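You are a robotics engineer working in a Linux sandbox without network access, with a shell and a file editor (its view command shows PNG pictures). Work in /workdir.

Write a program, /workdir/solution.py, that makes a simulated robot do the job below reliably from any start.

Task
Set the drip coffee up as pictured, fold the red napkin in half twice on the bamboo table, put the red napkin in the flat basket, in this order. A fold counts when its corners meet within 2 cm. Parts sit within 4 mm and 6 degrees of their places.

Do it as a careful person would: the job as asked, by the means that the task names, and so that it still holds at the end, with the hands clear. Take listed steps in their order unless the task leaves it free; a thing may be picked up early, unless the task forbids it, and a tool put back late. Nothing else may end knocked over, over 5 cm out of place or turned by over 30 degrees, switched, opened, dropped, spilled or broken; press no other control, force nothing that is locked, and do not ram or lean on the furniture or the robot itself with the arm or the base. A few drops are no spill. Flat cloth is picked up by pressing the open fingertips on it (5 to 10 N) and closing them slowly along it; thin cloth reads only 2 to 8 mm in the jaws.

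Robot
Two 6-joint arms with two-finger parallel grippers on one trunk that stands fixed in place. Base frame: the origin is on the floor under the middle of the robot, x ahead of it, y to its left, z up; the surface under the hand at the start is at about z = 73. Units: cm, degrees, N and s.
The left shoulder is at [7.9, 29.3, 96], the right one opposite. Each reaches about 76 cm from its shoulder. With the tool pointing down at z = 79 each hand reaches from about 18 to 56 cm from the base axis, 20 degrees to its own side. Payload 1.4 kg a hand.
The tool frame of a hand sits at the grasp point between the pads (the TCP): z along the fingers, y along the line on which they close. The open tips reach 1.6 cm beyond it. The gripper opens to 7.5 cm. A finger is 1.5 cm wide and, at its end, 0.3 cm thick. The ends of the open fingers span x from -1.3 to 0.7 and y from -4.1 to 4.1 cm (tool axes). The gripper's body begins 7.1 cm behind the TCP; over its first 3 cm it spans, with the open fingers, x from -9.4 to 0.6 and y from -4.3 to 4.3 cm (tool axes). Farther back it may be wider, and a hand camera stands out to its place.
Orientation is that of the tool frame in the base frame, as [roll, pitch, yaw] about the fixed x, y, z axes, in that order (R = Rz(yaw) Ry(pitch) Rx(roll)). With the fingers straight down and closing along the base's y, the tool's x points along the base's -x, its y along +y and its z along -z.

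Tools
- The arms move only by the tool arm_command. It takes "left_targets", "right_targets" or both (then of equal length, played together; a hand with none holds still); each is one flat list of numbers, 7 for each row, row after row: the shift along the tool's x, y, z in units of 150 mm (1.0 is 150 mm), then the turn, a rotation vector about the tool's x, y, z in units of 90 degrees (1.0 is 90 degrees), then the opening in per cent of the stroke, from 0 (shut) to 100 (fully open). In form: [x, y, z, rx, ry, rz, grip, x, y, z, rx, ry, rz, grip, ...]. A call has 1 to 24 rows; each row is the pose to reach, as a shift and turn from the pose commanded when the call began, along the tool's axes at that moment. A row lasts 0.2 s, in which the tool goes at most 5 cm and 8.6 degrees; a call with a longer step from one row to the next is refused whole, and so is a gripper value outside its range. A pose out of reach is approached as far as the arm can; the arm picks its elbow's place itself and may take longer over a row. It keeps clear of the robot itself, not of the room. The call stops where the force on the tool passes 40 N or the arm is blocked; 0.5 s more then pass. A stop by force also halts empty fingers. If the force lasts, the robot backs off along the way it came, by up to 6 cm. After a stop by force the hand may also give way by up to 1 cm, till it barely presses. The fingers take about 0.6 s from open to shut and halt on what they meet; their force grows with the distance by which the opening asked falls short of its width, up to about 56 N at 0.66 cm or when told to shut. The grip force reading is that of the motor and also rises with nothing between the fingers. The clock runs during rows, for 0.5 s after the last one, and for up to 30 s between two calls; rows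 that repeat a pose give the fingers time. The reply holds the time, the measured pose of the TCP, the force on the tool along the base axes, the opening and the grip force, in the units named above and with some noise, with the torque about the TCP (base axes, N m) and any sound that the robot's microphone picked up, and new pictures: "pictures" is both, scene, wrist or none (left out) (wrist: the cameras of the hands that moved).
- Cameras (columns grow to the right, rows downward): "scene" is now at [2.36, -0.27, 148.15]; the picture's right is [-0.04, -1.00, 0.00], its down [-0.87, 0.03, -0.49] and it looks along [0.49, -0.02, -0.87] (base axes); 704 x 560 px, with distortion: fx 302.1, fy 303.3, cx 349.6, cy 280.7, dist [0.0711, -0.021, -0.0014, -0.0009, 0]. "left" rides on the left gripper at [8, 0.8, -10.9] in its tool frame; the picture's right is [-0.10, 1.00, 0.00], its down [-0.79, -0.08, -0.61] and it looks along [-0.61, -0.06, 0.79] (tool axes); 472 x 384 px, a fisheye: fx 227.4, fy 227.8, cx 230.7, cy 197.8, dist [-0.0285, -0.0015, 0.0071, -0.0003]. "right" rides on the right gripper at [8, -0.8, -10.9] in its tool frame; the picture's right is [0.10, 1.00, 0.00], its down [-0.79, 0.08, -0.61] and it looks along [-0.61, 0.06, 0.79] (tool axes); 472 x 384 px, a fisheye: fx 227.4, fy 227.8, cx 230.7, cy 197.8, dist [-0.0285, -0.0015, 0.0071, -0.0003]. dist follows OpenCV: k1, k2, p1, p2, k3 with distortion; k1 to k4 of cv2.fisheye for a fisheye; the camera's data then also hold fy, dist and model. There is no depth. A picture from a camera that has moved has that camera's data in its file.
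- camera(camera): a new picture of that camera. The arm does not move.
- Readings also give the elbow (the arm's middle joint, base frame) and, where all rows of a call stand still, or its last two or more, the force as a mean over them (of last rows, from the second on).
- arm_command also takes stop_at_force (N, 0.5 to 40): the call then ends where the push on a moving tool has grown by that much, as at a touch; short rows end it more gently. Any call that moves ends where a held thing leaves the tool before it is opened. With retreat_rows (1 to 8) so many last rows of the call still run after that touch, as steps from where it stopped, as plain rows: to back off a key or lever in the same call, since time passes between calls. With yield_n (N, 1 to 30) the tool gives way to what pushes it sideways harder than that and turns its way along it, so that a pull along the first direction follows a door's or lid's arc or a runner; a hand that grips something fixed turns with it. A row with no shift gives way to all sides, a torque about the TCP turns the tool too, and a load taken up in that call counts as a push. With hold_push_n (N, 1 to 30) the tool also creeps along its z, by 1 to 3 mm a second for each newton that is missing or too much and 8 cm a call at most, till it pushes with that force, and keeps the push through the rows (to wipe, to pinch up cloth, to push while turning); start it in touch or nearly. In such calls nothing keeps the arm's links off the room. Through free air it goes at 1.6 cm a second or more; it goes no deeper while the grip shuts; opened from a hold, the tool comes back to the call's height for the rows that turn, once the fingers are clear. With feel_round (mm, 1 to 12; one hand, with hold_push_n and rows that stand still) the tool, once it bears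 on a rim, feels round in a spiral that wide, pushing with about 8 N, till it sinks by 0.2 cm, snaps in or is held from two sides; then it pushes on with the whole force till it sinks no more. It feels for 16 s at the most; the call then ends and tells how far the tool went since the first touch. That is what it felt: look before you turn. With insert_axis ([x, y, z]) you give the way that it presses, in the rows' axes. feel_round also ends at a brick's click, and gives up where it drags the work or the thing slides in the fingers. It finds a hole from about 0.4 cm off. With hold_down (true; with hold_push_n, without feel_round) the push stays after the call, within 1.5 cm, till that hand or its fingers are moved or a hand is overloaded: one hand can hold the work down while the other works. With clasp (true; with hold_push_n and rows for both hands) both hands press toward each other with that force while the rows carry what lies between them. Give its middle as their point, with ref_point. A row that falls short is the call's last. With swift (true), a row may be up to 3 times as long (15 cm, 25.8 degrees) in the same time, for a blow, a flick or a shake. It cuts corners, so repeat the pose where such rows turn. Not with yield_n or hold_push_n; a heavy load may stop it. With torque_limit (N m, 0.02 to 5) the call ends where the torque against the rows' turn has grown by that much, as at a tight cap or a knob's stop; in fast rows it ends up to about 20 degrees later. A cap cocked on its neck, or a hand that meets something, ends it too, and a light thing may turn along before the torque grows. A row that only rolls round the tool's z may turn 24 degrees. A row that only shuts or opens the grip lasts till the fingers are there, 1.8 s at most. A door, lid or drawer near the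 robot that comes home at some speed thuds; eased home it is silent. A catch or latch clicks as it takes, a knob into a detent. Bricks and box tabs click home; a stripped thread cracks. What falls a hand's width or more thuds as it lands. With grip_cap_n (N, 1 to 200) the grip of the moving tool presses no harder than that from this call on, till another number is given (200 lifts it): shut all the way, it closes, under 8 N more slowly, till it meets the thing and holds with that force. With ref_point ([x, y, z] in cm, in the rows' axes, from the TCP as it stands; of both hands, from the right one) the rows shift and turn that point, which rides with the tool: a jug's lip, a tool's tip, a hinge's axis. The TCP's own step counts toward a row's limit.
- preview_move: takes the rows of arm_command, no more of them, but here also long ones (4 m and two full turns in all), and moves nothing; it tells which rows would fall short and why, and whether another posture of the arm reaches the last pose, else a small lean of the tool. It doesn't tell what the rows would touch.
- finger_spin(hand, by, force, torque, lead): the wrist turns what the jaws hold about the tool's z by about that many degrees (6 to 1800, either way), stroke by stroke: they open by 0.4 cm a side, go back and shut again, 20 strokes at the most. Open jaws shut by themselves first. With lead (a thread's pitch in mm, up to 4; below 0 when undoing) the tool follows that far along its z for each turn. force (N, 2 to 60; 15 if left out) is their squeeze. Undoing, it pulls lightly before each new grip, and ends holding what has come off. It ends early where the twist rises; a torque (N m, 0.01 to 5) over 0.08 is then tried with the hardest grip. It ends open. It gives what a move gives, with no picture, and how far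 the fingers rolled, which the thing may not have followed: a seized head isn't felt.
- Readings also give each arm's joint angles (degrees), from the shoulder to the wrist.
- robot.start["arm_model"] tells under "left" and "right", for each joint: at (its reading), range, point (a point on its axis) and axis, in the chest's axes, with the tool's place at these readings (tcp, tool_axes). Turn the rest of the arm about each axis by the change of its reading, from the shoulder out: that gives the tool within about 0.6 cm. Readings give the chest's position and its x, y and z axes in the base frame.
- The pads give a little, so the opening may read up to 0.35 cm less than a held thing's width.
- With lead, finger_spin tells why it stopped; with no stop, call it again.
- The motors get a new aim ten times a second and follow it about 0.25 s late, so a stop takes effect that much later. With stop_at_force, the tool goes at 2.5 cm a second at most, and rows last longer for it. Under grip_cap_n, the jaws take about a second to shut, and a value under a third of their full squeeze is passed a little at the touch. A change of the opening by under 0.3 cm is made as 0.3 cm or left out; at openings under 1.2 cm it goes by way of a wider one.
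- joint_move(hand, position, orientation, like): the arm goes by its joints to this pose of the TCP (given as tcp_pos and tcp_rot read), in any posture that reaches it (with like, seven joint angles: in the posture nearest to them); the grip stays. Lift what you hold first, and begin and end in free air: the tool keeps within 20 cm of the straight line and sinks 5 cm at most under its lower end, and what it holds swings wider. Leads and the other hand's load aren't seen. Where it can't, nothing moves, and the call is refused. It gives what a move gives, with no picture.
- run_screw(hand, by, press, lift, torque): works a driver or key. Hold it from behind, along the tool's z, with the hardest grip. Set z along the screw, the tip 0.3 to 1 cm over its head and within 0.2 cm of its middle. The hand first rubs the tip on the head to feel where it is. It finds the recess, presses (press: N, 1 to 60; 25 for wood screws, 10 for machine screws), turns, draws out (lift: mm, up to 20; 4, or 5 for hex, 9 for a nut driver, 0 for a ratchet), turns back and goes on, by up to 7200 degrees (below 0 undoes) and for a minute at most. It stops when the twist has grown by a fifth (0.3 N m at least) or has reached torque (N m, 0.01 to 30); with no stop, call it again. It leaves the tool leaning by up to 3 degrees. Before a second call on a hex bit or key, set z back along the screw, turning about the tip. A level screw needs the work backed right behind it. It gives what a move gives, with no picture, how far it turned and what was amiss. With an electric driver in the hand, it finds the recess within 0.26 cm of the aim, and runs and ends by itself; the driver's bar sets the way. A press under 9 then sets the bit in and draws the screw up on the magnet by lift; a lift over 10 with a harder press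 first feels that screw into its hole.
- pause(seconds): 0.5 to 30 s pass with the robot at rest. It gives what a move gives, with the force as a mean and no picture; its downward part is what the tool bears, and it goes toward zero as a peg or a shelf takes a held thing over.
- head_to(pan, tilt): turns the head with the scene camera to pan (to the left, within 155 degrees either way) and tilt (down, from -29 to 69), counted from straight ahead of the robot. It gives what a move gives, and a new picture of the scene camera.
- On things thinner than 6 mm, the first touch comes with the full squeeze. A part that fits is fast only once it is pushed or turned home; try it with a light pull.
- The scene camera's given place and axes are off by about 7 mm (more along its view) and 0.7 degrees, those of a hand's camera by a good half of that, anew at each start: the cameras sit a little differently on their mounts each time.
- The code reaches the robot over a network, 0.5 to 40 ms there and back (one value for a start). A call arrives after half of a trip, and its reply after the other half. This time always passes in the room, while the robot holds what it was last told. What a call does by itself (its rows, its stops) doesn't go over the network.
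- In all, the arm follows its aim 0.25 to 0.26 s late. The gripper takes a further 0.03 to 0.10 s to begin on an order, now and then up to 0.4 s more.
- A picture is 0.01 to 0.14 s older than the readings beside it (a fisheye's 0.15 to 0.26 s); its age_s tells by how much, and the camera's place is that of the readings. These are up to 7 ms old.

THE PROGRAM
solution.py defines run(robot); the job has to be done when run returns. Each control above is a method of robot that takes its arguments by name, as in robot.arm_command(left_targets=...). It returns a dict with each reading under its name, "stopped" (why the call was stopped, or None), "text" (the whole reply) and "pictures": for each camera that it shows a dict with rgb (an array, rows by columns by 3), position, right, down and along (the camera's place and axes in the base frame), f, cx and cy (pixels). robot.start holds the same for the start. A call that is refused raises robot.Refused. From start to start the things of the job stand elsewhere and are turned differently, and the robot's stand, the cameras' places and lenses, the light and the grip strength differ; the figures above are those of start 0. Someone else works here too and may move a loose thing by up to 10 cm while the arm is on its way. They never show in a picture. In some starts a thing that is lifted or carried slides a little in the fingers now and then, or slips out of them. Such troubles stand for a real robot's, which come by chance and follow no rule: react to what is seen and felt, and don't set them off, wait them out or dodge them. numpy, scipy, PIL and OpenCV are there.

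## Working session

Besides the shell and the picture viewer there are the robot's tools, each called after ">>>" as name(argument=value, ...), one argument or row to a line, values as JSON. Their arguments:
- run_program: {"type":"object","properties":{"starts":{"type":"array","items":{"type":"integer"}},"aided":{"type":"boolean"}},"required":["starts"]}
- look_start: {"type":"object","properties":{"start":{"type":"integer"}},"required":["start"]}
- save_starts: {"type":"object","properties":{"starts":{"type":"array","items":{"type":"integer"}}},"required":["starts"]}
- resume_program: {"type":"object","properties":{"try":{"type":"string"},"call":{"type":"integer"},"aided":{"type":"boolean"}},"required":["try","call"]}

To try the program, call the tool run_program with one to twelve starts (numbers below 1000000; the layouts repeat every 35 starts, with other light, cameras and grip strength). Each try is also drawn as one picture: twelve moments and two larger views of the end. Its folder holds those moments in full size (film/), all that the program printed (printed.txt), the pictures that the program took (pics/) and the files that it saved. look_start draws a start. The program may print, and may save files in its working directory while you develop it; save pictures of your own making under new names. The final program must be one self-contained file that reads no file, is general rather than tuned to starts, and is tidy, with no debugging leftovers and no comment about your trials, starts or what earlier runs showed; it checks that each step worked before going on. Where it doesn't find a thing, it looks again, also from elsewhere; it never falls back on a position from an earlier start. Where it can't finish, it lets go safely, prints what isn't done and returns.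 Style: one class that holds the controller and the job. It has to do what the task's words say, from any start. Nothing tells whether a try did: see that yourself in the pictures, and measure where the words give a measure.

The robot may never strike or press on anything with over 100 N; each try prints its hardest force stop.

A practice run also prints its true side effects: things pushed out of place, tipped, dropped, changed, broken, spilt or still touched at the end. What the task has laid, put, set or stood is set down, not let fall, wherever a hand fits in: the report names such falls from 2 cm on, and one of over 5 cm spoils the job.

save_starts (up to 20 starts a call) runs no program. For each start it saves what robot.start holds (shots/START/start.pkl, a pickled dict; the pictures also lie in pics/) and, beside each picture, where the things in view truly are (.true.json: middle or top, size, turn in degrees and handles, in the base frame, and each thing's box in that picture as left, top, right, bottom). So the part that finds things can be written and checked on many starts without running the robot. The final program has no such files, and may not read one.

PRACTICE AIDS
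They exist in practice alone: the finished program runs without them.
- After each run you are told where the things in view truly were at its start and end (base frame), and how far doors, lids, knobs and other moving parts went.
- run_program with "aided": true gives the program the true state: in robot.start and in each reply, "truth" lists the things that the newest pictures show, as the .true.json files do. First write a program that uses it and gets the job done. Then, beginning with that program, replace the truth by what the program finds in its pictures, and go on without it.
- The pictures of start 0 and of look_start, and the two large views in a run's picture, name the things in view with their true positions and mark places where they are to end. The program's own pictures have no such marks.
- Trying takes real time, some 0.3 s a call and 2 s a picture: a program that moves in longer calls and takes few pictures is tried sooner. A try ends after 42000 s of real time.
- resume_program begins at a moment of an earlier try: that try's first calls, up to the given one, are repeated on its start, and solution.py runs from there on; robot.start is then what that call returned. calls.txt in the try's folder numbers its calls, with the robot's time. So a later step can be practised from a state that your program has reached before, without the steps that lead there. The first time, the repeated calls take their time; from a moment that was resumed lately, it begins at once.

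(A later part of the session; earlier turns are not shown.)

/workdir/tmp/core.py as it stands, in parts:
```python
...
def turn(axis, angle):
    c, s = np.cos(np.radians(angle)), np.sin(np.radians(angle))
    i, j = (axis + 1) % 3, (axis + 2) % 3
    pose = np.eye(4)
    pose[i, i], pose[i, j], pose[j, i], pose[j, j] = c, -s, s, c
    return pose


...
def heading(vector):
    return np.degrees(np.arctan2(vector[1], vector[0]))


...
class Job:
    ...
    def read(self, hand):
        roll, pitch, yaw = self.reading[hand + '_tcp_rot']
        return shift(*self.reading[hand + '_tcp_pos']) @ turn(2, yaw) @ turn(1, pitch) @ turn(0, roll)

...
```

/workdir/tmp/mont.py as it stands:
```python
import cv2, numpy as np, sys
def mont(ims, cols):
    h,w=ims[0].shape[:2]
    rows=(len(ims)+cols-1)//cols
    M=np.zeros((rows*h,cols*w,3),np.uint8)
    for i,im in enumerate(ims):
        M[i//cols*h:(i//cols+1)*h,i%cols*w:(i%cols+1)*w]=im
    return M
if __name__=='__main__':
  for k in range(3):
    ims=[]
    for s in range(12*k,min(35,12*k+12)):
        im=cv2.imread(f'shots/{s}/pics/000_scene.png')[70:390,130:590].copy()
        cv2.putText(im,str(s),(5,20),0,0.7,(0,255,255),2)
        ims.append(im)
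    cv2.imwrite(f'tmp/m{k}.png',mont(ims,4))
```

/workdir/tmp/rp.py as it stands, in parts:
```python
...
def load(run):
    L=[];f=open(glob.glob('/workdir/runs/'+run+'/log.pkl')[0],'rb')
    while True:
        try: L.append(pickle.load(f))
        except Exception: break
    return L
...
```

```bash
cd /workdir/tmp; cat f2.py f5.py rp.py | head -70; grep -n "first\|hem\|@" ../runs/034_start636/out.txt | cut -c1-190 | head -70
```

```text
# f2.py cam tags runs : pictures of fold 2 by tag
from rp import *
cam=sys.argv[1];ims=[]
for run in sys.argv[3:]:
    L=[e for e in load(run.replace('_','_start')) if e['where'].startswith(sys.argv[2].split(':')[0]) and e['cam'][0]==cam]
    for i in sys.argv[2].split(':')[1].split(','):
        e=L[int(i)];im=pic(e)['rgb'][...,::-1][60:260,85:385][::-1,::-1].copy()
        cv2.putText(im,'%s:%d %s'%(run[4:],e['i'],e['where'].split('>')[-1][:6]),(3,14),0,.5,(0,0,0),2);ims.append(im)
cv2.imwrite('/workdir/tmp/a.png',mont(ims,len(sys.argv[2].split(','))))
# f5.py runs: strip from above at F1, in the frame of true corners 2->3, spine distance profile
from rp import *
ims=[]
for run in sys.argv[1:]:
    L=load(run.replace('_','_start'));e=[e for e in L if e['where'].startswith('second')][0]
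    j=job(e);j.observe('scene',pic(e));C=np.array(e['state']['truth']['red napkin']['own_corners'])
    T=e['state']['truth'];d=(np.array(T['coffee server']['centre'])-j.pose('server')[:3,3])*[1,1,0]
    F=flat_frame(C[2]-d,heading(C[3]-C[2]));P=j.pictures['scene'];eye=j.eye('scene')
    G=np.dstack(np.meshgrid(np.arange(34,-4,-.1),np.arange(4,-19,-.1),.4,indexing='ij'))
    u=project(P,carry(invert(eye)@F,G)).astype('f4');im=cv2.remap(P['rgb'][...,::-1],u[...,0],u[...,1],cv2.INTER_CUBIC)
    S=carry(invert(F),cloth_spots(P,eye));c=carry(invert(F),C-d)
    for i in range(4): cv2.circle(im,(int((4-c[i,1])*10),int((34-c[i,0])*10)),3,(255,0,0) if i<2 else (0,0,0),-1)
    cv2.putText(im,run[4:],(3,14),0,.5,(0,0,0),2);ims.append(im)
    print(run,'width',*['%.1f'%np.ptp(S[abs(S[:,0]-x)<.5,1]) for x in (2.5,6,10,15,20,24,28)],'spine',*['%.1f'%-S[abs(S[:,0]-x)<.5,1].min() for x in (2.5,6,10,15,20,24,28)])
cv2.imwrite('/workdir/tmp/a.png',mont(ims,6))
import pickle,cv2,numpy as np,sys,glob,copy
sys.path.insert(0,'/workdir/tmp')
import core as c
from core import *
from mont import mont
from shapefit import drawfit,NM
np.set_printoptions(precision=2,suppress=True,linewidth=170)
def load(run):
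    L=[];f=open(glob.glob('/workdir/runs/'+run+'/log.pkl')[0],'rb')
    while True:
        try: L.append(pickle.load(f))
        except Exception: break
    return L
def pic(e): return dict(e['pic'],rgb=cv2.imdecode(e['png'],1))
def job(e):
    j=Job.__new__(Job);j.__dict__.update(copy.deepcopy(e['state']));j.pictures={};return j
def show(j,cam,sc=2,names=None):
    p=j.pictures[cam];P={n:j.pose(n) for n in j.anchor}
    return drawfit(p,p['rgb'],j.eye(cam),P,sc,names)
def crop(j,cam,name,im,sc,half=110,z=3):
    u=project(j.pictures[cam],carry(invert(j.eye(cam))@j.pose(name),[0,0,z]))
    x,y=int(u[0]*sc),int(u[1]*sc);h=int(half*sc)
    im=cv2.copyMakeBorder(im,h,h,h,h,0);return im[max(y,0):max(y,0)+2*h,max(x,0):max(x,0)+2*h]
if __name__=='__main__':
    L=load(sys.argv[1]);name=sys.argv[2];ims=[];sc=float(sys.argv[3]);half=int(sys.argv[4])
    for a in sys.argv[5:]:
        raw=a.endswith('r');e=L[int(a.rstrip('r'))];j=job(e);j.observe(e['cam'],pic(e))
        im=show(j,e['cam'],sc,['basket'] if raw else None)
        if raw: im=cv2.resize(pic(e)['rgb'][...,::-1],None,fx=sc,fy=sc,interpolation=cv2.INTER_CUBIC)
        if name!='all': im=crop(j,e['cam'],name,im,sc,half)
        im=np.ascontiguousarray(im);cv2.putText(im,a,(5,20),0,.7,(0,255,255),2);ims.append(im)
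    cv2.imwrite('/workdir/tmp/a.png',mont(ims,max(1,min(len(ims),1400//ims[0].shape[1]))))
6:#5 t13 w36 first_fold>pinch>travel l 1 [21.96 41.08 99.98] lag [-0.04  0.03  0.01] F [-0.5, -1.4, 0.0] gap 7.49 0.1 
9:#6 t18 w48 first_fold>pinch>travel l 21 [30.21 21.93 83.8 ] lag [-0.11 -0.1   0.16] F [-0.2, 0.1, 0.6] gap 4.99 0.1 
10:#7 t19 w51 first_fold>pinch>travel r 1 [ 22.12 -40.93 100.04] lag [ 0.02  0.02 -0.01] F [-0.4, 0.4, -0.3] gap 7.49 0.0 
13:#9 t25 w67 first_fold>pinch>travel r 26 [31.1  -3.99 84.33] lag [0.1  0.05 0.22] F [0.2, 0.0, 0.2] gap 4.99 0.1 
14:    hem l 4 from [29.35 24.54] by [-1.35 -1.54  0.  ]
15:    hem r 4 from [29.81 -5.7 ] by [ 0.39 -0.1   0.  ]
20:#10 t27 w75 first_fold>pinch l 7 [28.98 20.96 78.79] lag [ 0.04 -0.05 -0.01] F [-0.6, -0.2, 0.1] gap 4.99 0.0 
21:#10 t27 w75 first_fold>pinch r 7 [31.19 -5.18 78.92] lag [ 0.12 -0.02  0.15] F [-0.3, 0.0, 0.3] gap 4.99 0.0 
22:    hem l 2.0 from [28. 23.] by [ 0.6 -0.4  0. ]
23:    hem r 2.0 from [30.2 -5.8] by [-0.  -0.2  0. ]
28:#11 t29 w82 first_fold>pinch l 6 [29.49 20.82 75.85] lag [-0.04 -0.13  0.05] F [-0.5, -0.3, 0.3] gap 4.99 0.2 
29:#11 t29 w82 first_fold>pinch r 6 [31.39 -5.02 76.05] lag [ 0.09 -0.    0.29] F [-0.4, 0.5, 0.4] gap 4.99 0.0 
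30:    hem l 1.5 from [28.6 22.6] by [ 0.2 -0.1  0. ]
31:    hem r 1.5 from [30.2 -6. ] by [ 0.2 -0.   0. ]
32:#12 t30 w84 first_fold>pinch>nudge l 1 [29.56 20.91 75.38] lag [-0.18 -0.08 -0.07] F [-0.2, 0.6, 1.3] gap 4.99 0.0 
33:#13 t33 w92 first_fold>pinch>press l 10 [29.84 21.03 74.37] lag [0. 0. 0.] F [-2.0, 0.1, 11.0] gap 4.99 0.0 
34:#13 t33 w92 first_fold>pinch>press r 10 [31.35 -4.99 74.62] lag [0. 0. 0.] F [-1.0, -1.0, 8.0] gap 5.02 0.3 
35:@ level l -0.74 F11>1.2 r -0.94 F8>1.2
36:#14 t34 w105 first_fold>pinch>press l 5 [29.88 21.03 74.36] lag [0. 0. 0.] F [-2.1, 1.6, 9.9] gap 4.99 0.5 
37:#14 t34 w105 first_fold>pinch>press r 5 [31.34 -4.99 74.54] lag [0. 0. 0.] F [-1.1, -0.6, 7.7] gap 4.99 0.6 
38:@ level l -0.71 F10>1.2 r 0.03 F8>0.0
39:#15 t36 w120 first_fold>pinch>press l 5 [29.92 21.   74.31] lag [0. 0. 0.] F [-2.0, 1.8, 9.0] gap 4.99 0.6 
40:#15 t36 w120 first_fold>pinch>press r 5 [31.33 -4.99 74.53] lag [0. 0. 0.] F [-1.9, -0.6, 9.2] gap 4.99 0.7 
41:@ level l -0.82 F9>1.2 r 0.12 F9>0.0
42:#16 t38 w135 first_fold>pinch>press l 5 [29.95 21.01 74.31] lag [0. 0. 0.] F [-1.3, 0.6, 7.3] gap 4.99 0.3 
43:#16 t38 w135 first_fold>pinch>press r 5 [31.31 -4.97 74.53] lag [0. 0. 0.] F [-2.9, -1.0, 9.4] gap 4.99 0.6 
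44:@ level l -0.91 F7>1.2 r 0.23 F9>-0.0
45:#17 t39 w148 first_fold>pinch>press l 5 [29.98 21.01 74.3 ] lag [0. 0. 0.] F [-1.2, 0.5, 9.5] gap 4.99 0.1 
46:#17 t39 w148 first_fold>pinch>press r 5 [31.32 -4.97 74.53] lag [0. 0. 0.] F [-3.0, -0.7, 7.8] gap 4.99 0.2 
47:@ level l -0.68 F10>1.2 r 0.34 F8>-0.0
52:#18 t40 w158 first_fold>pinch>pressed>pressed l 1 [29.98 21.01 74.3 ] lag [0. 0. 0.] F [-0.2, 1.0, 8.9] gap 4.99 0.2 
53:#18 t40 w158 first_fold>pinch>pressed>pressed r 1 [31.4  -5.01 74.59] lag [0. 0. 0.] F [-1.8, -2.4, 7.9] gap 4.99 0.3 
54:@ pressed l obs 9 miss [-0.2  -0.01] z -0.31 roll -3.1 [0. 7. 0.]
55:@ pressed r obs 9 miss [ 0.07 -0.03] z -0.02 roll 1.4 [0. 7. 0.]
60:#19 t44 w211 first_fold>pinch l 17 [32.26 20.8  74.22] lag [0. 0. 0.] F [-2.4, 1.1, 9.0] gap 0.19 47.9 
61:#19 t44 w211 first_fold>pinch r 17 [33.19 -4.67 74.61] lag [0. 0. 0.] F [-2.4, -1.0, 8.9] gap 0.46 6.6 
66:#20 t46 w242 first_fold>pinch>rise l 7 [31.86 20.94 76.11] lag [-0.39  0.13 -1.08] F [0.0, 0.2, -0.9] gap 0.19 48.3 
67:#20 t46 w242 first_fold>pinch>rise r 7 [33.07 -4.93 75.74] lag [-0.11 -0.26 -1.79] F [-0.5, 0.0, 0.2] gap 0.19 52.8 
72:#23 t53 w328 first_fold>lead l 24 [ 38.18  22.48 104.11] lag [-0.08 -0.63 -0.16] F [-0.2, -1.4, 0.5] gap 0.19 48.0 
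73:#23 t53 w328 first_fold>lead r 24 [ 38.39  -3.92 104.48] lag [0.01 0.69 0.09] F [-0.1, 1.1, -0.6] gap 0.19 52.7 
78:#25 t60 w407 first_fold>lead l 26 [ 55.71  18.81 103.93] lag [-0.37 -0.04 -0.23] F [-0.9, -0.2, -0.5] gap 0.19 49.0 
79:#25 t60 w407 first_fold>lead r 26 [ 29.86  12.47 103.99] lag [ 0.36 -0.17 -0.23] F [0.6, 0.0, 0.6] gap 0.19 53.2 
84:#27 t67 w492 first_fold>lead l 28 [58.83  0.18 85.21] lag [-0.61  0.06  0.07] F [-0.9, 0.3, 0.2] gap 0.19 48.4 
85:#27 t67 w492 first_fold>lead r 28 [32.59 -4.75 85.14] lag [0.43 0.4  0.05] F [0.6, 0.5, -0.7] gap 0.17 53.1 
86:    hem l 6 from [58.39 16.63] by [ 2.37 -1.93  0.  ]
87:    hem r 6 from [28.55 11.37] by [2.55 0.7  0.  ]
92:#28 t70 w528 first_fold>lead l 9 [61.64  1.87 85.09] lag [-0.54 -0.16 -0.22] F [-5.3, 2.1, -0.9] gap 0.19 48.7 
93:#28 t70 w528 first_fold>lead r 9 [34.36  0.31 83.2 ] lag [0.18 0.06 0.17] F [0.4, -0.7, -0.3] gap 0.17 53.4 
94:    hem l 3.0 from [60.76 14.7 ] by [2.12 1.25 0.  ]
95:    hem r 3.0 from [31.1  12.07] by [ 0.27 -0.85  0.  ]
100:#29 t73 w560 first_fold>lead l 11 [61.66  8.95 79.03] lag [-0.99 -0.21 -0.38] F [-3.1, 0.9, 0.7] gap 0.19 48.4 
101:#29 t73 w560 first_fold>lead r 11 [34.06  5.75 79.9 ] lag [0.78 0.14 0.32] F [1.0, 0.2, -0.4] gap 0.17 52.9 
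102:    hem l 1.5 from [62.88 15.95] by [ 0.36 -0.77  0.  ]
103:    hem r 1.5 from [31.37 11.22] by [-0.07  0.23  0.  ]
108:#30 t76 w582 first_fold>lead l 12 [61.48 10.32 76.03] lag [-1.33  0.   -0.97] F [-0.9, -0.3, 0.1] gap 0.19 48.4 
109:#30 t76 w582 first_fold>lead r 12 [34.01  8.02 78.02] lag [1.14 0.19 0.41] F [1.8, -0.7, -0.2] gap 0.17 52.9 
110:#31 t77 w592 first_fold>align>nudge l 4 [61.7  10.01 76.98] lag [-1.5   0.04 -1.08] F [-4.9, 0.5, 0.2] gap 0.19 48.5 
111:#32 t78 w596 first_fold>align>nudge l 1 [61.69  9.97 76.93] lag [-1.59 -0.01 -1.14] F [-1.9, -0.8, -0.6] gap 0.19 48.3 
112:#33 t79 w605 first_fold>align>nudge r 4 [33.75  8.15 77.82] lag [1.89 0.45 0.5 ] F [4.0, 0.9, -0.5] gap 0.17 53.3 
113:#34 t80 w610 first_fold>align>nudge r 1 [33.75  8.12 77.81] lag [1.9  0.47 0.43] F [4.1, 0.8, -0.8] gap 0.17 52.9 
118:#35 t82 w618 first_fold>open_toward l 5 [62.88 10.52 77.58] lag [-0.25 -0.1  -0.48] F [0.8, -0.5, -1.0] gap 3.02 0.1 
119:#35 t82 w618 first_fold>open_toward r 5 [31.94  8.37 77.5 ] lag [ 0.22 -0.12  0.19] F [-0.4, -0.9, 1.0] gap 3.05 0.1 
124:#36 t84 w623 first_fold>retire>lead l 9 [62.05 11.57 81.86] lag [-0.16 -0.03 -0.54] F [-0.1, -0.3, 0.8] gap 3.02 0.0 
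125:#36 t84 w623 first_fold>retire>lead r 9 [32.29  9.05 82.18] lag [ 0.01 -0.05 -0.23] F [0.0, 0.2, -0.8] gap 3.05 0.1 
126:#37 t86 w627 first_fold>retire>lead l 8 [54.34 24.26 90.26] lag [-0.04 -0.05 -0.34] F [0.4, -0.6, 0.5] gap 3.02 0.1 
127:#37 t86 w627 first_fold>retire>lead r 8 [33.44 -3.53 90.45] lag [-0.   -0.06 -0.14] F [1.1, 2.0, 0.6] gap 3.05 0.1 
135:    hem l 5 from [32.  10.8] by [0.35 0.51 0.  ]
139:    hem l 2.5 from [32.35 11.31] by [ 0.17 -0.16  0.  ]
143:    hem l 1.5 from [32.52 11.14] by [ 0.19 -0.04  0.  ]
146:@ level l -0.73 F9>1.2
```

```bash
cd /workdir/tmp; cat > f7.py <<'E'
# f7.py runs: fold-1 release: lag along/out at last lead and after align, along offsets at hold and after
from rp import *
import re
for d in sorted(sum((glob.glob('/workdir/runs/'+a+'*') for a in sys.argv[1:]),[])):
    L=load(d.split('/')[-1]);o=open(d+'/out.txt').read().split('\n')
    try: F=[e for e in L if e['where'].startswith('second')][0]
    except IndexError: continue
    C=np.array(F['state']['truth']['red napkin']['own_corners']);R=turn(2,heading(C[3]-C[2]))[:3,:3]
    E=[e for e in L if e['where'].startswith('first') and e['cam']=='left']
    i=[k for k,l in enumerate(o) if 'first_fold>open_toward' in l]
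    if not i: continue
    i=i[0];s=d[-3:]
    for h in 'lr':
        ls=[l for l in o[:i] if l.startswith('#') and 'first_fold' in l and l.split()[4]==h]
        lead=[l for l in ls if '>lead' in l][-1]
        g=lambda l:np.array(re.search(r'lag \[(.*?)\]',l)[1].split(),float)@R
        s+=' %s lead %4.1f,%4.1f,%4.1f al %4.1f,%4.1f,%4.1f'%(h,*g(lead),*g(ls[-1]))
    f=lambda e,a,b:((lambda C:(C[a]-C[b])@R)(np.array(e['state']['truth']['red napkin']['own_corners'])))
    print(s,'| along %4.1f %4.1f > %4.1f %4.1f'%(f(E[-3],0,3)[0],f(E[-3],1,2)[0],f(F,0,3)[0],f(F,1,2)[0]),'out %4.1f %4.1f > %4.1f %4.1f'%(f(E[-3],0,3)[1],f(E[-3],1,2)[1],f(F,0,3)[1],f(F,1,2)[1]))
E
python3 f7.py 033 034
```

```text
595 l lead -0.4, 0.1,-0.5 al -0.7, 0.3,-0.9 r lead  0.4,-0.1, 0.5 al  0.0, 0.0, 0.0 | along  0.7  1.2 >  0.6  1.2 out -5.7 -4.5 > -1.2 -0.5
596 l lead -0.5, 0.3,-0.7 al -0.6, 0.1, 0.0 r lead  0.4,-0.0, 0.2 al  1.0, 0.2, 0.2 | along -0.1  1.1 > -0.6  0.8 out -4.2 -2.8 >  0.4  0.3
597 l lead -0.4,-0.0,-0.1 al -0.9, 0.0,-0.4 r lead  0.7,-0.1, 0.3 al  1.3,-0.1, 0.0 | along -0.0  1.1 >  0.6  1.7 out -4.4 -3.2 > -1.4  1.0
598 l lead -0.5, 0.2,-0.6 al -0.6, 0.1,-0.5 r lead  0.4, 0.1, 0.4 al  1.0, 0.2, 0.4 | along  0.1  0.9 >  0.1  1.2 out -4.1 -2.6 >  0.4 -0.3
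602 l lead -0.4, 0.1,-0.1 al -0.6, 0.1,-0.1 r lead  0.7, 0.1, 0.2 al  1.3, 0.2,-0.0 | along -0.1  1.4 >  0.2  1.4 out -4.0 -2.8 > -2.0  0.1
604 l lead -1.0,-0.2,-0.7 al -1.4,-0.4,-0.6 r lead  1.0,-0.1, 0.4 al  1.8,-0.0, 0.8 | along -0.1  1.7 >  1.1  2.7 out -4.4 -3.3 > -1.8  0.5
605 l lead -0.5, 0.1,-0.5 al -0.9, 0.2,-0.4 r lead  0.5,-0.1, 0.3 al  1.2,-0.1, 0.4 | along  0.2  1.3 >  0.5  1.4 out -4.3 -3.3 > -0.4 -0.3
607 l lead -0.3, 0.0,-0.5 al -0.3, 0.1,-0.5 r lead  0.3, 0.0, 0.3 al  0.6, 0.0, 0.3 | along  0.2  1.1 >  0.0  0.8 out -4.3 -2.6 >  0.6  0.6
612 l lead -0.4,-0.0,-0.2 al -0.5, 0.1,-0.2 r lead  0.3,-0.1, 0.0 al  0.5,-0.2, 0.1 | along -0.2  1.5 >  0.4  1.3 out -5.9 -4.5 > -1.4 -2.4
616 l lead -0.6, 0.2,-0.7 al -0.9, 0.2,-0.5 r lead  0.7, 0.1, 0.5 al  1.5, 0.1, 0.4 | along  0.1  1.5 >  0.7  1.8 out -4.9 -3.8 > -1.6 -1.3
621 l lead -0.2,-0.1,-0.4 al -0.3,-0.1,-0.5 r lead  0.1, 0.0, 0.2 al  0.1, 0.0, 0.2 | along  0.4  1.8 >  1.0  1.7 out -5.7 -3.9 > -1.6 -0.9
628 l lead -0.5, 0.0,-0.6 al -0.9, 0.2,-0.2 r lead  0.4,-0.0, 0.2 al  1.1, 0.1, 0.3 | along  0.3  0.9 > -0.3  0.7 out -5.7 -4.3 >  0.3 -0.9
631 l lead -0.4,-0.0,-0.5 al -0.7,-0.1,-0.1 r lead  0.3, 0.1, 0.3 al  1.1, 0.2, 0.2 | along -0.0  0.7 >  0.2  1.3 out -5.5 -3.9 > -1.0 -1.4
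636 l lead -1.3, 0.1,-1.0 al -1.6, 0.2,-1.1 r lead  1.2, 0.1, 0.4 al  1.9, 0.3, 0.4 | along  0.9  2.2 >  1.9  3.1 out -5.5 -4.0 > -2.7  0.2
639 l lead -0.7, 0.1,-0.6 al -1.1, 0.1,-0.6 r lead  0.6,-0.1,-0.0 al  1.5,-0.0, 0.6 | along -0.5  1.2 > -1.3  0.2 out -5.7 -4.4 >  0.1 -2.3
642 l lead -0.5, 0.1,-0.3 al -0.6, 0.1,-0.3 r lead  0.5, 0.1, 0.4 al  1.1, 0.2, 0.2 | along  0.1  0.8 > -0.6  0.3 out -5.2 -3.9 >  0.1 -0.8
```

```bash
cd /workdir/tmp; python3 sm.py 034; cat f3.py
```

```text
612 {'low2': 5, 'over2': -1.2, 'thick': 0.25, 'coffee': 0, 'stop': 2} 
   F1 #30 a 10 0-3  0.4,-1.4, 0.9 | 1-2  1.3,-2.4, 0.1 
   opn#55 a 10 0-3  0.7,-1.0, 0.3 | 1-2  1.9,-0.9,-1.3 | 2-3 -1.8,-0.8, 2.2 MAX 3.2 xy 2.5
   smo#58 a 13 0-3  0.7,-0.9, 0.1 | 1-2  0.7,-0.9,-1.1 | 2-3 -0.5,-0.6, 1.3 MAX 1.8 xy 1.5
   END#65 a 15 0-3  0.5,-0.4, 0.1 | 1-2  0.9,-1.0,-1.2 | 2-3 -0.9,-0.1, 1.4 MAX 1.9 xy 1.4
616 {'low2': 2.5, 'fore2': 1, 'over2': -0.4, 'coffee': 0, 'stop': 2} 
   F1 #30 a  7 0-3  0.7,-1.6, 0.3 | 1-2  1.8,-1.3, 0.1 
   opn#53 a 18 0-3  0.4,-0.2, 0.2 | 1-2  6.3,-2.4,-1.2 | 2-3 -4.9,-1.2, 3.3 MAX 6.8 xy 6.7
   smo#56 a 20 0-3  0.6,-0.3, 0.0 | 1-2  2.4, 0.2, 0.2 | 2-3  0.2,-2.5, 1.9 MAX 4.1 xy 3.5
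   END#63 a 24 0-3  0.5,-0.2, 0.0 | 1-2  0.8, 0.5, 1.9 | 2-3  1.8,-2.7, 0.1 MAX 3.9 xy 3.3
621 {'low2': 5, 'over2': -1.2, 'order2': [['right'], ['left']], 'coffee': 0, 'stop': 2} 
   F1 #30 a  5 0-3  1.0,-1.6, 0.4 | 1-2  1.7,-0.9, 1.6 
   opn#57 a  6 0-3  1.0,-1.2, 0.0 | 1-2  0.7,-0.3,-0.1 | 2-3 -0.4,-1.0, 0.3 MAX 1.6 xy 1.6
   smo#60 a  9 0-3  1.0,-1.2, 0.0 | 1-2  0.4,-0.2,-0.1 | 2-3  0.0,-1.1, 0.2 MAX 1.6 xy 1.6
   END#67 a  7 0-3  1.1,-1.0, 0.0 | 1-2  0.3,-0.3,-0.1 | 2-3  0.0,-0.8, 0.2 MAX 1.5 xy 1.5
628 {'thick': 0.25, 'fore2': 1, 'coffee': 0, 'stop': 2} 
   F1 #30 a  8 0-3 -0.3, 0.3, 0.2 | 1-2  0.7,-0.9, 0.2 
   opn#55 a 12 0-3 -0.2, 0.6, 0.1 | 1-2  2.3,-1.0, 1.3 | 2-3 -3.8, 1.4, 1.4 MAX 4.3 xy 4.0
   smo#58 a 15 0-3 -0.1, 0.8, 0.0 | 1-2  1.3,-0.2,-0.8 | 2-3 -0.2, 1.3, 0.8 MAX 1.5 xy 1.5
   END#65 a 14 0-3 -0.1, 0.8, 0.0 | 1-2  1.2,-0.5,-0.8 | 2-3 -0.1, 1.7, 0.8 MAX 1.9 xy 1.7
631 {'coffee': 0, 'stop': 2} 
   F1 #30 a 13 0-3  0.2,-1.0, 0.5 | 1-2  1.3,-1.4, 0.3 
   opn#55 a 19 0-3 -0.0, 0.2, 0.2 | 1-2  2.0,-0.3,-1.5 | 2-3 -1.7,-0.9, 2.7 MAX 3.3 xy 2.0
   smo#58 a 22 0-3 -0.2, 0.4, 0.0 | 1-2  0.1,-0.1,-1.1 | 2-3  0.3,-0.9, 1.2 MAX 1.8 xy 1.5
   END#65 a 20 0-3 -0.1, 0.4, 0.1 | 1-2  0.0,-0.2,-1.1 | 2-3  0.5,-0.8, 1.2 MAX 1.7 xy 1.6
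636 {'low2': 5, 'over2': -1.2, 'coffee': 0, 'stop': 2} 
   F1 #30 a  6 0-3  1.9,-2.7, 0.6 | 1-2  3.1, 0.2, 0.0 
   opn#55 a -4 0-3  1.7,-1.2, 0.2 | 1-2 -5.9,-9.8,-1.0 | 2-3  0.8,-2.4, 1.1 MAX 13.2 xy 13.2
   smo#58 a -2 0-3  1.6,-0.8, 0.1 | 1-2 -6.0,-9.8,-0.7 | 2-3  0.8,-2.2, 0.8 MAX 13.1 xy 13.1
   END#65 a -2 0-3  1.6,-0.6, 0.0 | 1-2 -6.3,-10.1,-0.8 | 2-3  1.1,-2.0, 0.9 MAX 13.3 xy 13.3
639 {'coffee': 0, 'stop': 2} 
   F1 #30 a  9 0-3 -1.3, 0.1, 0.5 | 1-2  0.2,-2.3, 0.2 
   opn#55 a 18 0-3 -1.2, 1.1, 0.0 | 1-2  2.8,-1.3,-0.8 | 2-3 -1.9, 0.2, 2.2 MAX 3.4 xy 3.1
   smo#58 a 21 0-3 -1.2, 1.2, 0.0 | 1-2  2.0,-1.5,-0.2 | 2-3 -0.9, 0.5, 1.3 MAX 3.4 xy 3.3
   END#65 a 24 0-3 -1.2, 1.2, 0.0 | 1-2  1.7,-1.4, 0.0 | 2-3 -0.6, 0.4, 1.3 MAX 3.4 xy 3.2
642 {'order2': [['right'], ['left']], 'coffee': 0, 'stop': 2} 
   F1 #30 a 12 0-3 -0.6, 0.1, 1.0 | 1-2  0.3,-0.8, 0.1 
   opn#57 a 22 0-3 -0.3, 0.8, 0.2 | 1-2  3.5,-1.0,-1.8 | 2-3 -1.9,-0.3, 2.5 MAX 4.0 xy 3.6
   smo#60 a 24 0-3 -0.3, 0.9, 0.0 | 1-2  1.9,-1.2,-1.2 | 2-3 -0.1,-0.0, 1.6 MAX 3.0 xy 3.0
   END#67 a 26 0-3 -0.2, 1.1, 0.0 | 1-2  1.8,-1.2,-1.3 | 2-3 -0.0, 0.2, 1.6 MAX 3.0 xy 3.0
# f3.py runs: far pair offset (0-3) and pose of corner 3 through fold 2
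from rp import *
for run in sys.argv[1:]:
    L=load(run.replace('_','_start'));last=None;out=[];R=None
    for e in L:
        w=e['where'].split('>')
        if not w[0].startswith('second') or e['n']==last: continue
        last=e['n'];C=np.array(e['state']['truth']['red napkin']['own_corners'])
        if R is None: R=turn(2,heading(C[3]-C[2]))[:3,:3];C0=C
        key=e['cam'][0]+w[-1][:4];v=(C[0]-C[3])@R;m=(C[3]-C0[3])@R
        s='%.1f,%.1f,%.1f'%tuple(v)+' m%.0f,%.0f'%tuple(m[:2])
        if not out or abs(v-pv).max()>.25 or abs(m-pm).max()>1: out.append(key+' '+s);pv=v;pm=m
    print(run,' | '.join(out))
```

```bash
cd /workdir/tmp; python3 - <<'E'
from rp import *
for r in ('621','612'):
    L=[e for e in load('034_start'+r) if e['where'].startswith('second')]
    for c in 'lr':
        print(r,c,[(k,e['where'].split('>')[-1][:5]) for k,e in enumerate([e for e in L if e['cam'][0]==c])])
E
python3 f2.py l second:-8,-7,-6,-5,-4 034_621 034_612 034_642 034_628
```

```text
621 l [(0, 'trave'), (1, 'pinch'), (2, 'pinch'), (3, 'press'), (4, 'pinch'), (5, 'rise'), (6, 'lead'), (7, 'lead'), (8, 'lead'), (9, 'lead'), (10, 'lead'), (11, 'open_'), (12, 'lead'), (13, 'smoot'), (14, 'strok'), (15, 'strok'), (16, 'rise'), (17, 'lead')]
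621 r [(0, 'trave'), (1, 'pinch'), (2, 'pinch'), (3, 'press'), (4, 'pinch'), (5, 'rise'), (6, 'lead'), (7, 'lead'), (8, 'lead'), (9, 'lead'), (10, 'lead'), (11, 'open_'), (12, 'lead'), (13, 'smoot'), (14, 'strok'), (15, 'strok'), (16, 'rise'), (17, 'lead')]
612 l [(0, 'trave'), (1, 'pinch'), (2, 'pinch'), (3, 'press'), (4, 'pinch'), (5, 'rise'), (6, 'lead'), (7, 'lead'), (8, 'lead'), (9, 'lead'), (10, 'open_'), (11, 'lead'), (12, 'smoot'), (13, 'strok'), (14, 'strok'), (15, 'rise'), (16, 'lead')]
612 r [(0, 'trave'), (1, 'pinch'), (2, 'pinch'), (3, 'press'), (4, 'pinch'), (5, 'rise'), (6, 'lead'), (7, 'lead'), (8, 'lead'), (9, 'lead'), (10, 'open_'), (11, 'lead'), (12, 'smoot'), (13, 'strok'), (14, 'strok'), (15, 'rise'), (16, 'lead')]
```

View /workdir/tmp/a.png

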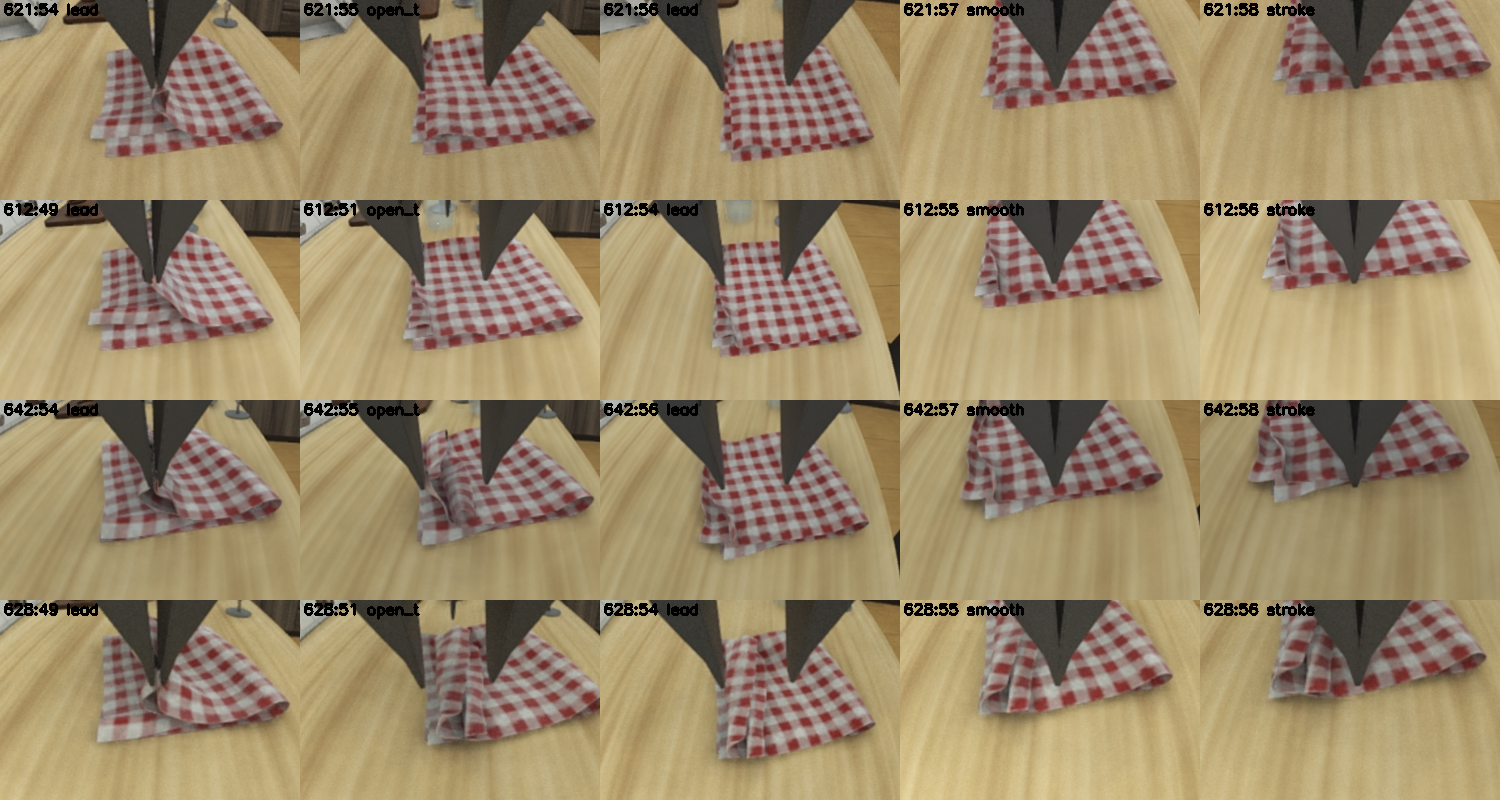

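```bash
cd /workdir/runs; for d in 033* 034*; do echo -n "${d: -3} "; grep "@ pressed" $d/out.txt | sed -E 's/@ pressed (.) obs.*z ([-0-9.]+) roll ([-0-9.]+) .*/\1 z\2 r\3/' | tr '\n' '|'; echo; done; cd ../tmp; cat > f8.py <<'E'
# f8.py runs: fold-2 release lags
from rp import *
import re
for d in sorted(sum((glob.glob('/workdir/runs/'+a+'*') for a in sys.argv[1:]),[])):
    o=open(d+'/out.txt').read().split('\n');s=d[-3:]
    for h in 'lr':
        i=[k for k,l in enumerate(o) if 'second_fold>open_toward '+h in l]
        if not i: continue
        ls=[l for l in o[:i[0]] if l.startswith('#') and 'second_fold' in l and l.split()[4]==h]
        lead=[l for l in ls if '>lead' in l][-1]
        g=lambda l:np.array(re.search(r'lag \[(.*?)\]',l)[1].split(),float)
        s+=' %s lead %4.1f,%4.1f,%4.1f al %4.1f,%4.1f,%4.1f gap %s'%(h,*g(lead),*g(ls[-1]),re.search(r'gap (\S+)',lead)[1])
    print(s)
E
python3 f8.py 034
```

```text
595 l z0.09 r1.0|r z-0.10 r1.5|l z0.14 r1.5|r z0.31 r1.7|l z0.08 r0.4|r z0.09 r2.3|
596 l z0.05 r1.3|r z0.15 r0.6|l z0.23 r1.6|r z0.25 r1.0|l z-0.14 r0.2|r z0.05 r1.6|
597 l z-0.03 r1.0|r z-0.36 r8.2|l z0.04 r1.7|r z0.12 r1.9|l z-0.03 r-0.2|r z-0.02 r2.0|
598 l z-0.16 r1.0|r z0.03 r1.4|l z-0.13 r1.1|r z0.10 r1.0|r z0.00 r2.0|
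602 l z0.46 r0.6|r z0.15 r0.8|l z1.10 r0.5|r z0.19 r1.4|l z0.97 r-0.7|r z0.18 r2.7|
604 l z0.27 r0.9|r z-0.11 r1.0|l z0.07 r-0.2|r z-0.00 r1.1|r z0.17 r0.2|r z-0.21 r2.1|
605 l z-0.11 r1.1|r z-0.10 r1.5|l z0.07 r2.2|r z-0.00 r1.4|r z0.35 r4.1|
607 l z0.24 r-0.3|r z0.06 r0.6|l z0.39 r2.6|r z0.25 r1.2|l z0.86 r-0.6|r z0.17 r1.8|
612 l z-0.28 r1.4|r z-0.83 r1.3|l z-0.04 r1.6|r z-0.22 r1.5|
616 l z-0.10 r1.4|r z0.09 r-0.5|l z-0.08 r0.9|r z-0.04 r0.8|
621 l z-0.37 r7.1|r z-0.28 r6.2|l z-0.15 r2.0|r z-0.13 r0.7|
628 l z-0.10 r1.7|r z0.02 r2.6|l z0.07 r1.6|r z0.06 r1.5|
631 l z-0.09 r1.4|r z-0.12 r1.7|l z-0.02 r1.1|r z-0.02 r2.1|
636 l z-0.31 r-3.1|r z-0.02 r1.4|l z0.38 r1.5|r z-0.00 r0.9|
639 l z0.18 r1.7|r z-0.14 r1.5|l z0.10 r0.8|r z-0.12 r1.6|
642 l z0.20 r0.8|r z-0.01 r0.8|l z0.11 r3.1|r z0.02 r1.1|
612 l lead  0.1, 0.0, 0.2 al  0.1, 0.0, 0.2 gap 0.17 r lead -0.0, 0.2, 0.3 al -0.3, 0.1,-0.1 gap 0.9
616 l lead  0.1,-1.1, 0.3 al  0.8,-1.6, 0.6 gap 0.18 r lead -0.1, 1.3, 1.0 al -0.6, 2.1, 0.8 gap 0.18
621 l lead -0.2,-0.1, 0.1 al -0.2,-0.1, 0.1 gap 0.17 r lead -0.1, 0.6, 0.4 al -0.1, 1.1, 0.1 gap 0.28
628 l lead -0.0,-0.0, 0.2 al -0.0,-0.0, 0.2 gap 0.39 r lead  0.3,-0.0, 0.7 al  0.4, 0.0, 0.6 gap 0.86
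631 l lead -0.1,-0.1, 0.1 al -0.1,-0.1, 0.1 gap 0.22 r lead  0.2, 0.2, 0.7 al  0.2, 0.1, 0.5 gap 0.91
636 l lead -0.1,-0.5, 0.1 al -0.1,-1.2, 0.2 gap 0.12 r lead -0.0, 0.6, 0.3 al  0.3, 1.3, 0.3 gap 0.24
639 l lead -0.0, 0.0, 0.2 al -0.0, 0.0, 0.2 gap 0.2 r lead  0.2, 0.1, 0.3 al  0.2, 0.1, 0.2 gap 0.72
642 l lead -0.1,-0.1, 0.1 al -0.1,-0.1, 0.1 gap 0.23 r lead  0.2, 0.1, 0.5 al  0.2, 0.2, 0.6 gap 0.3
```

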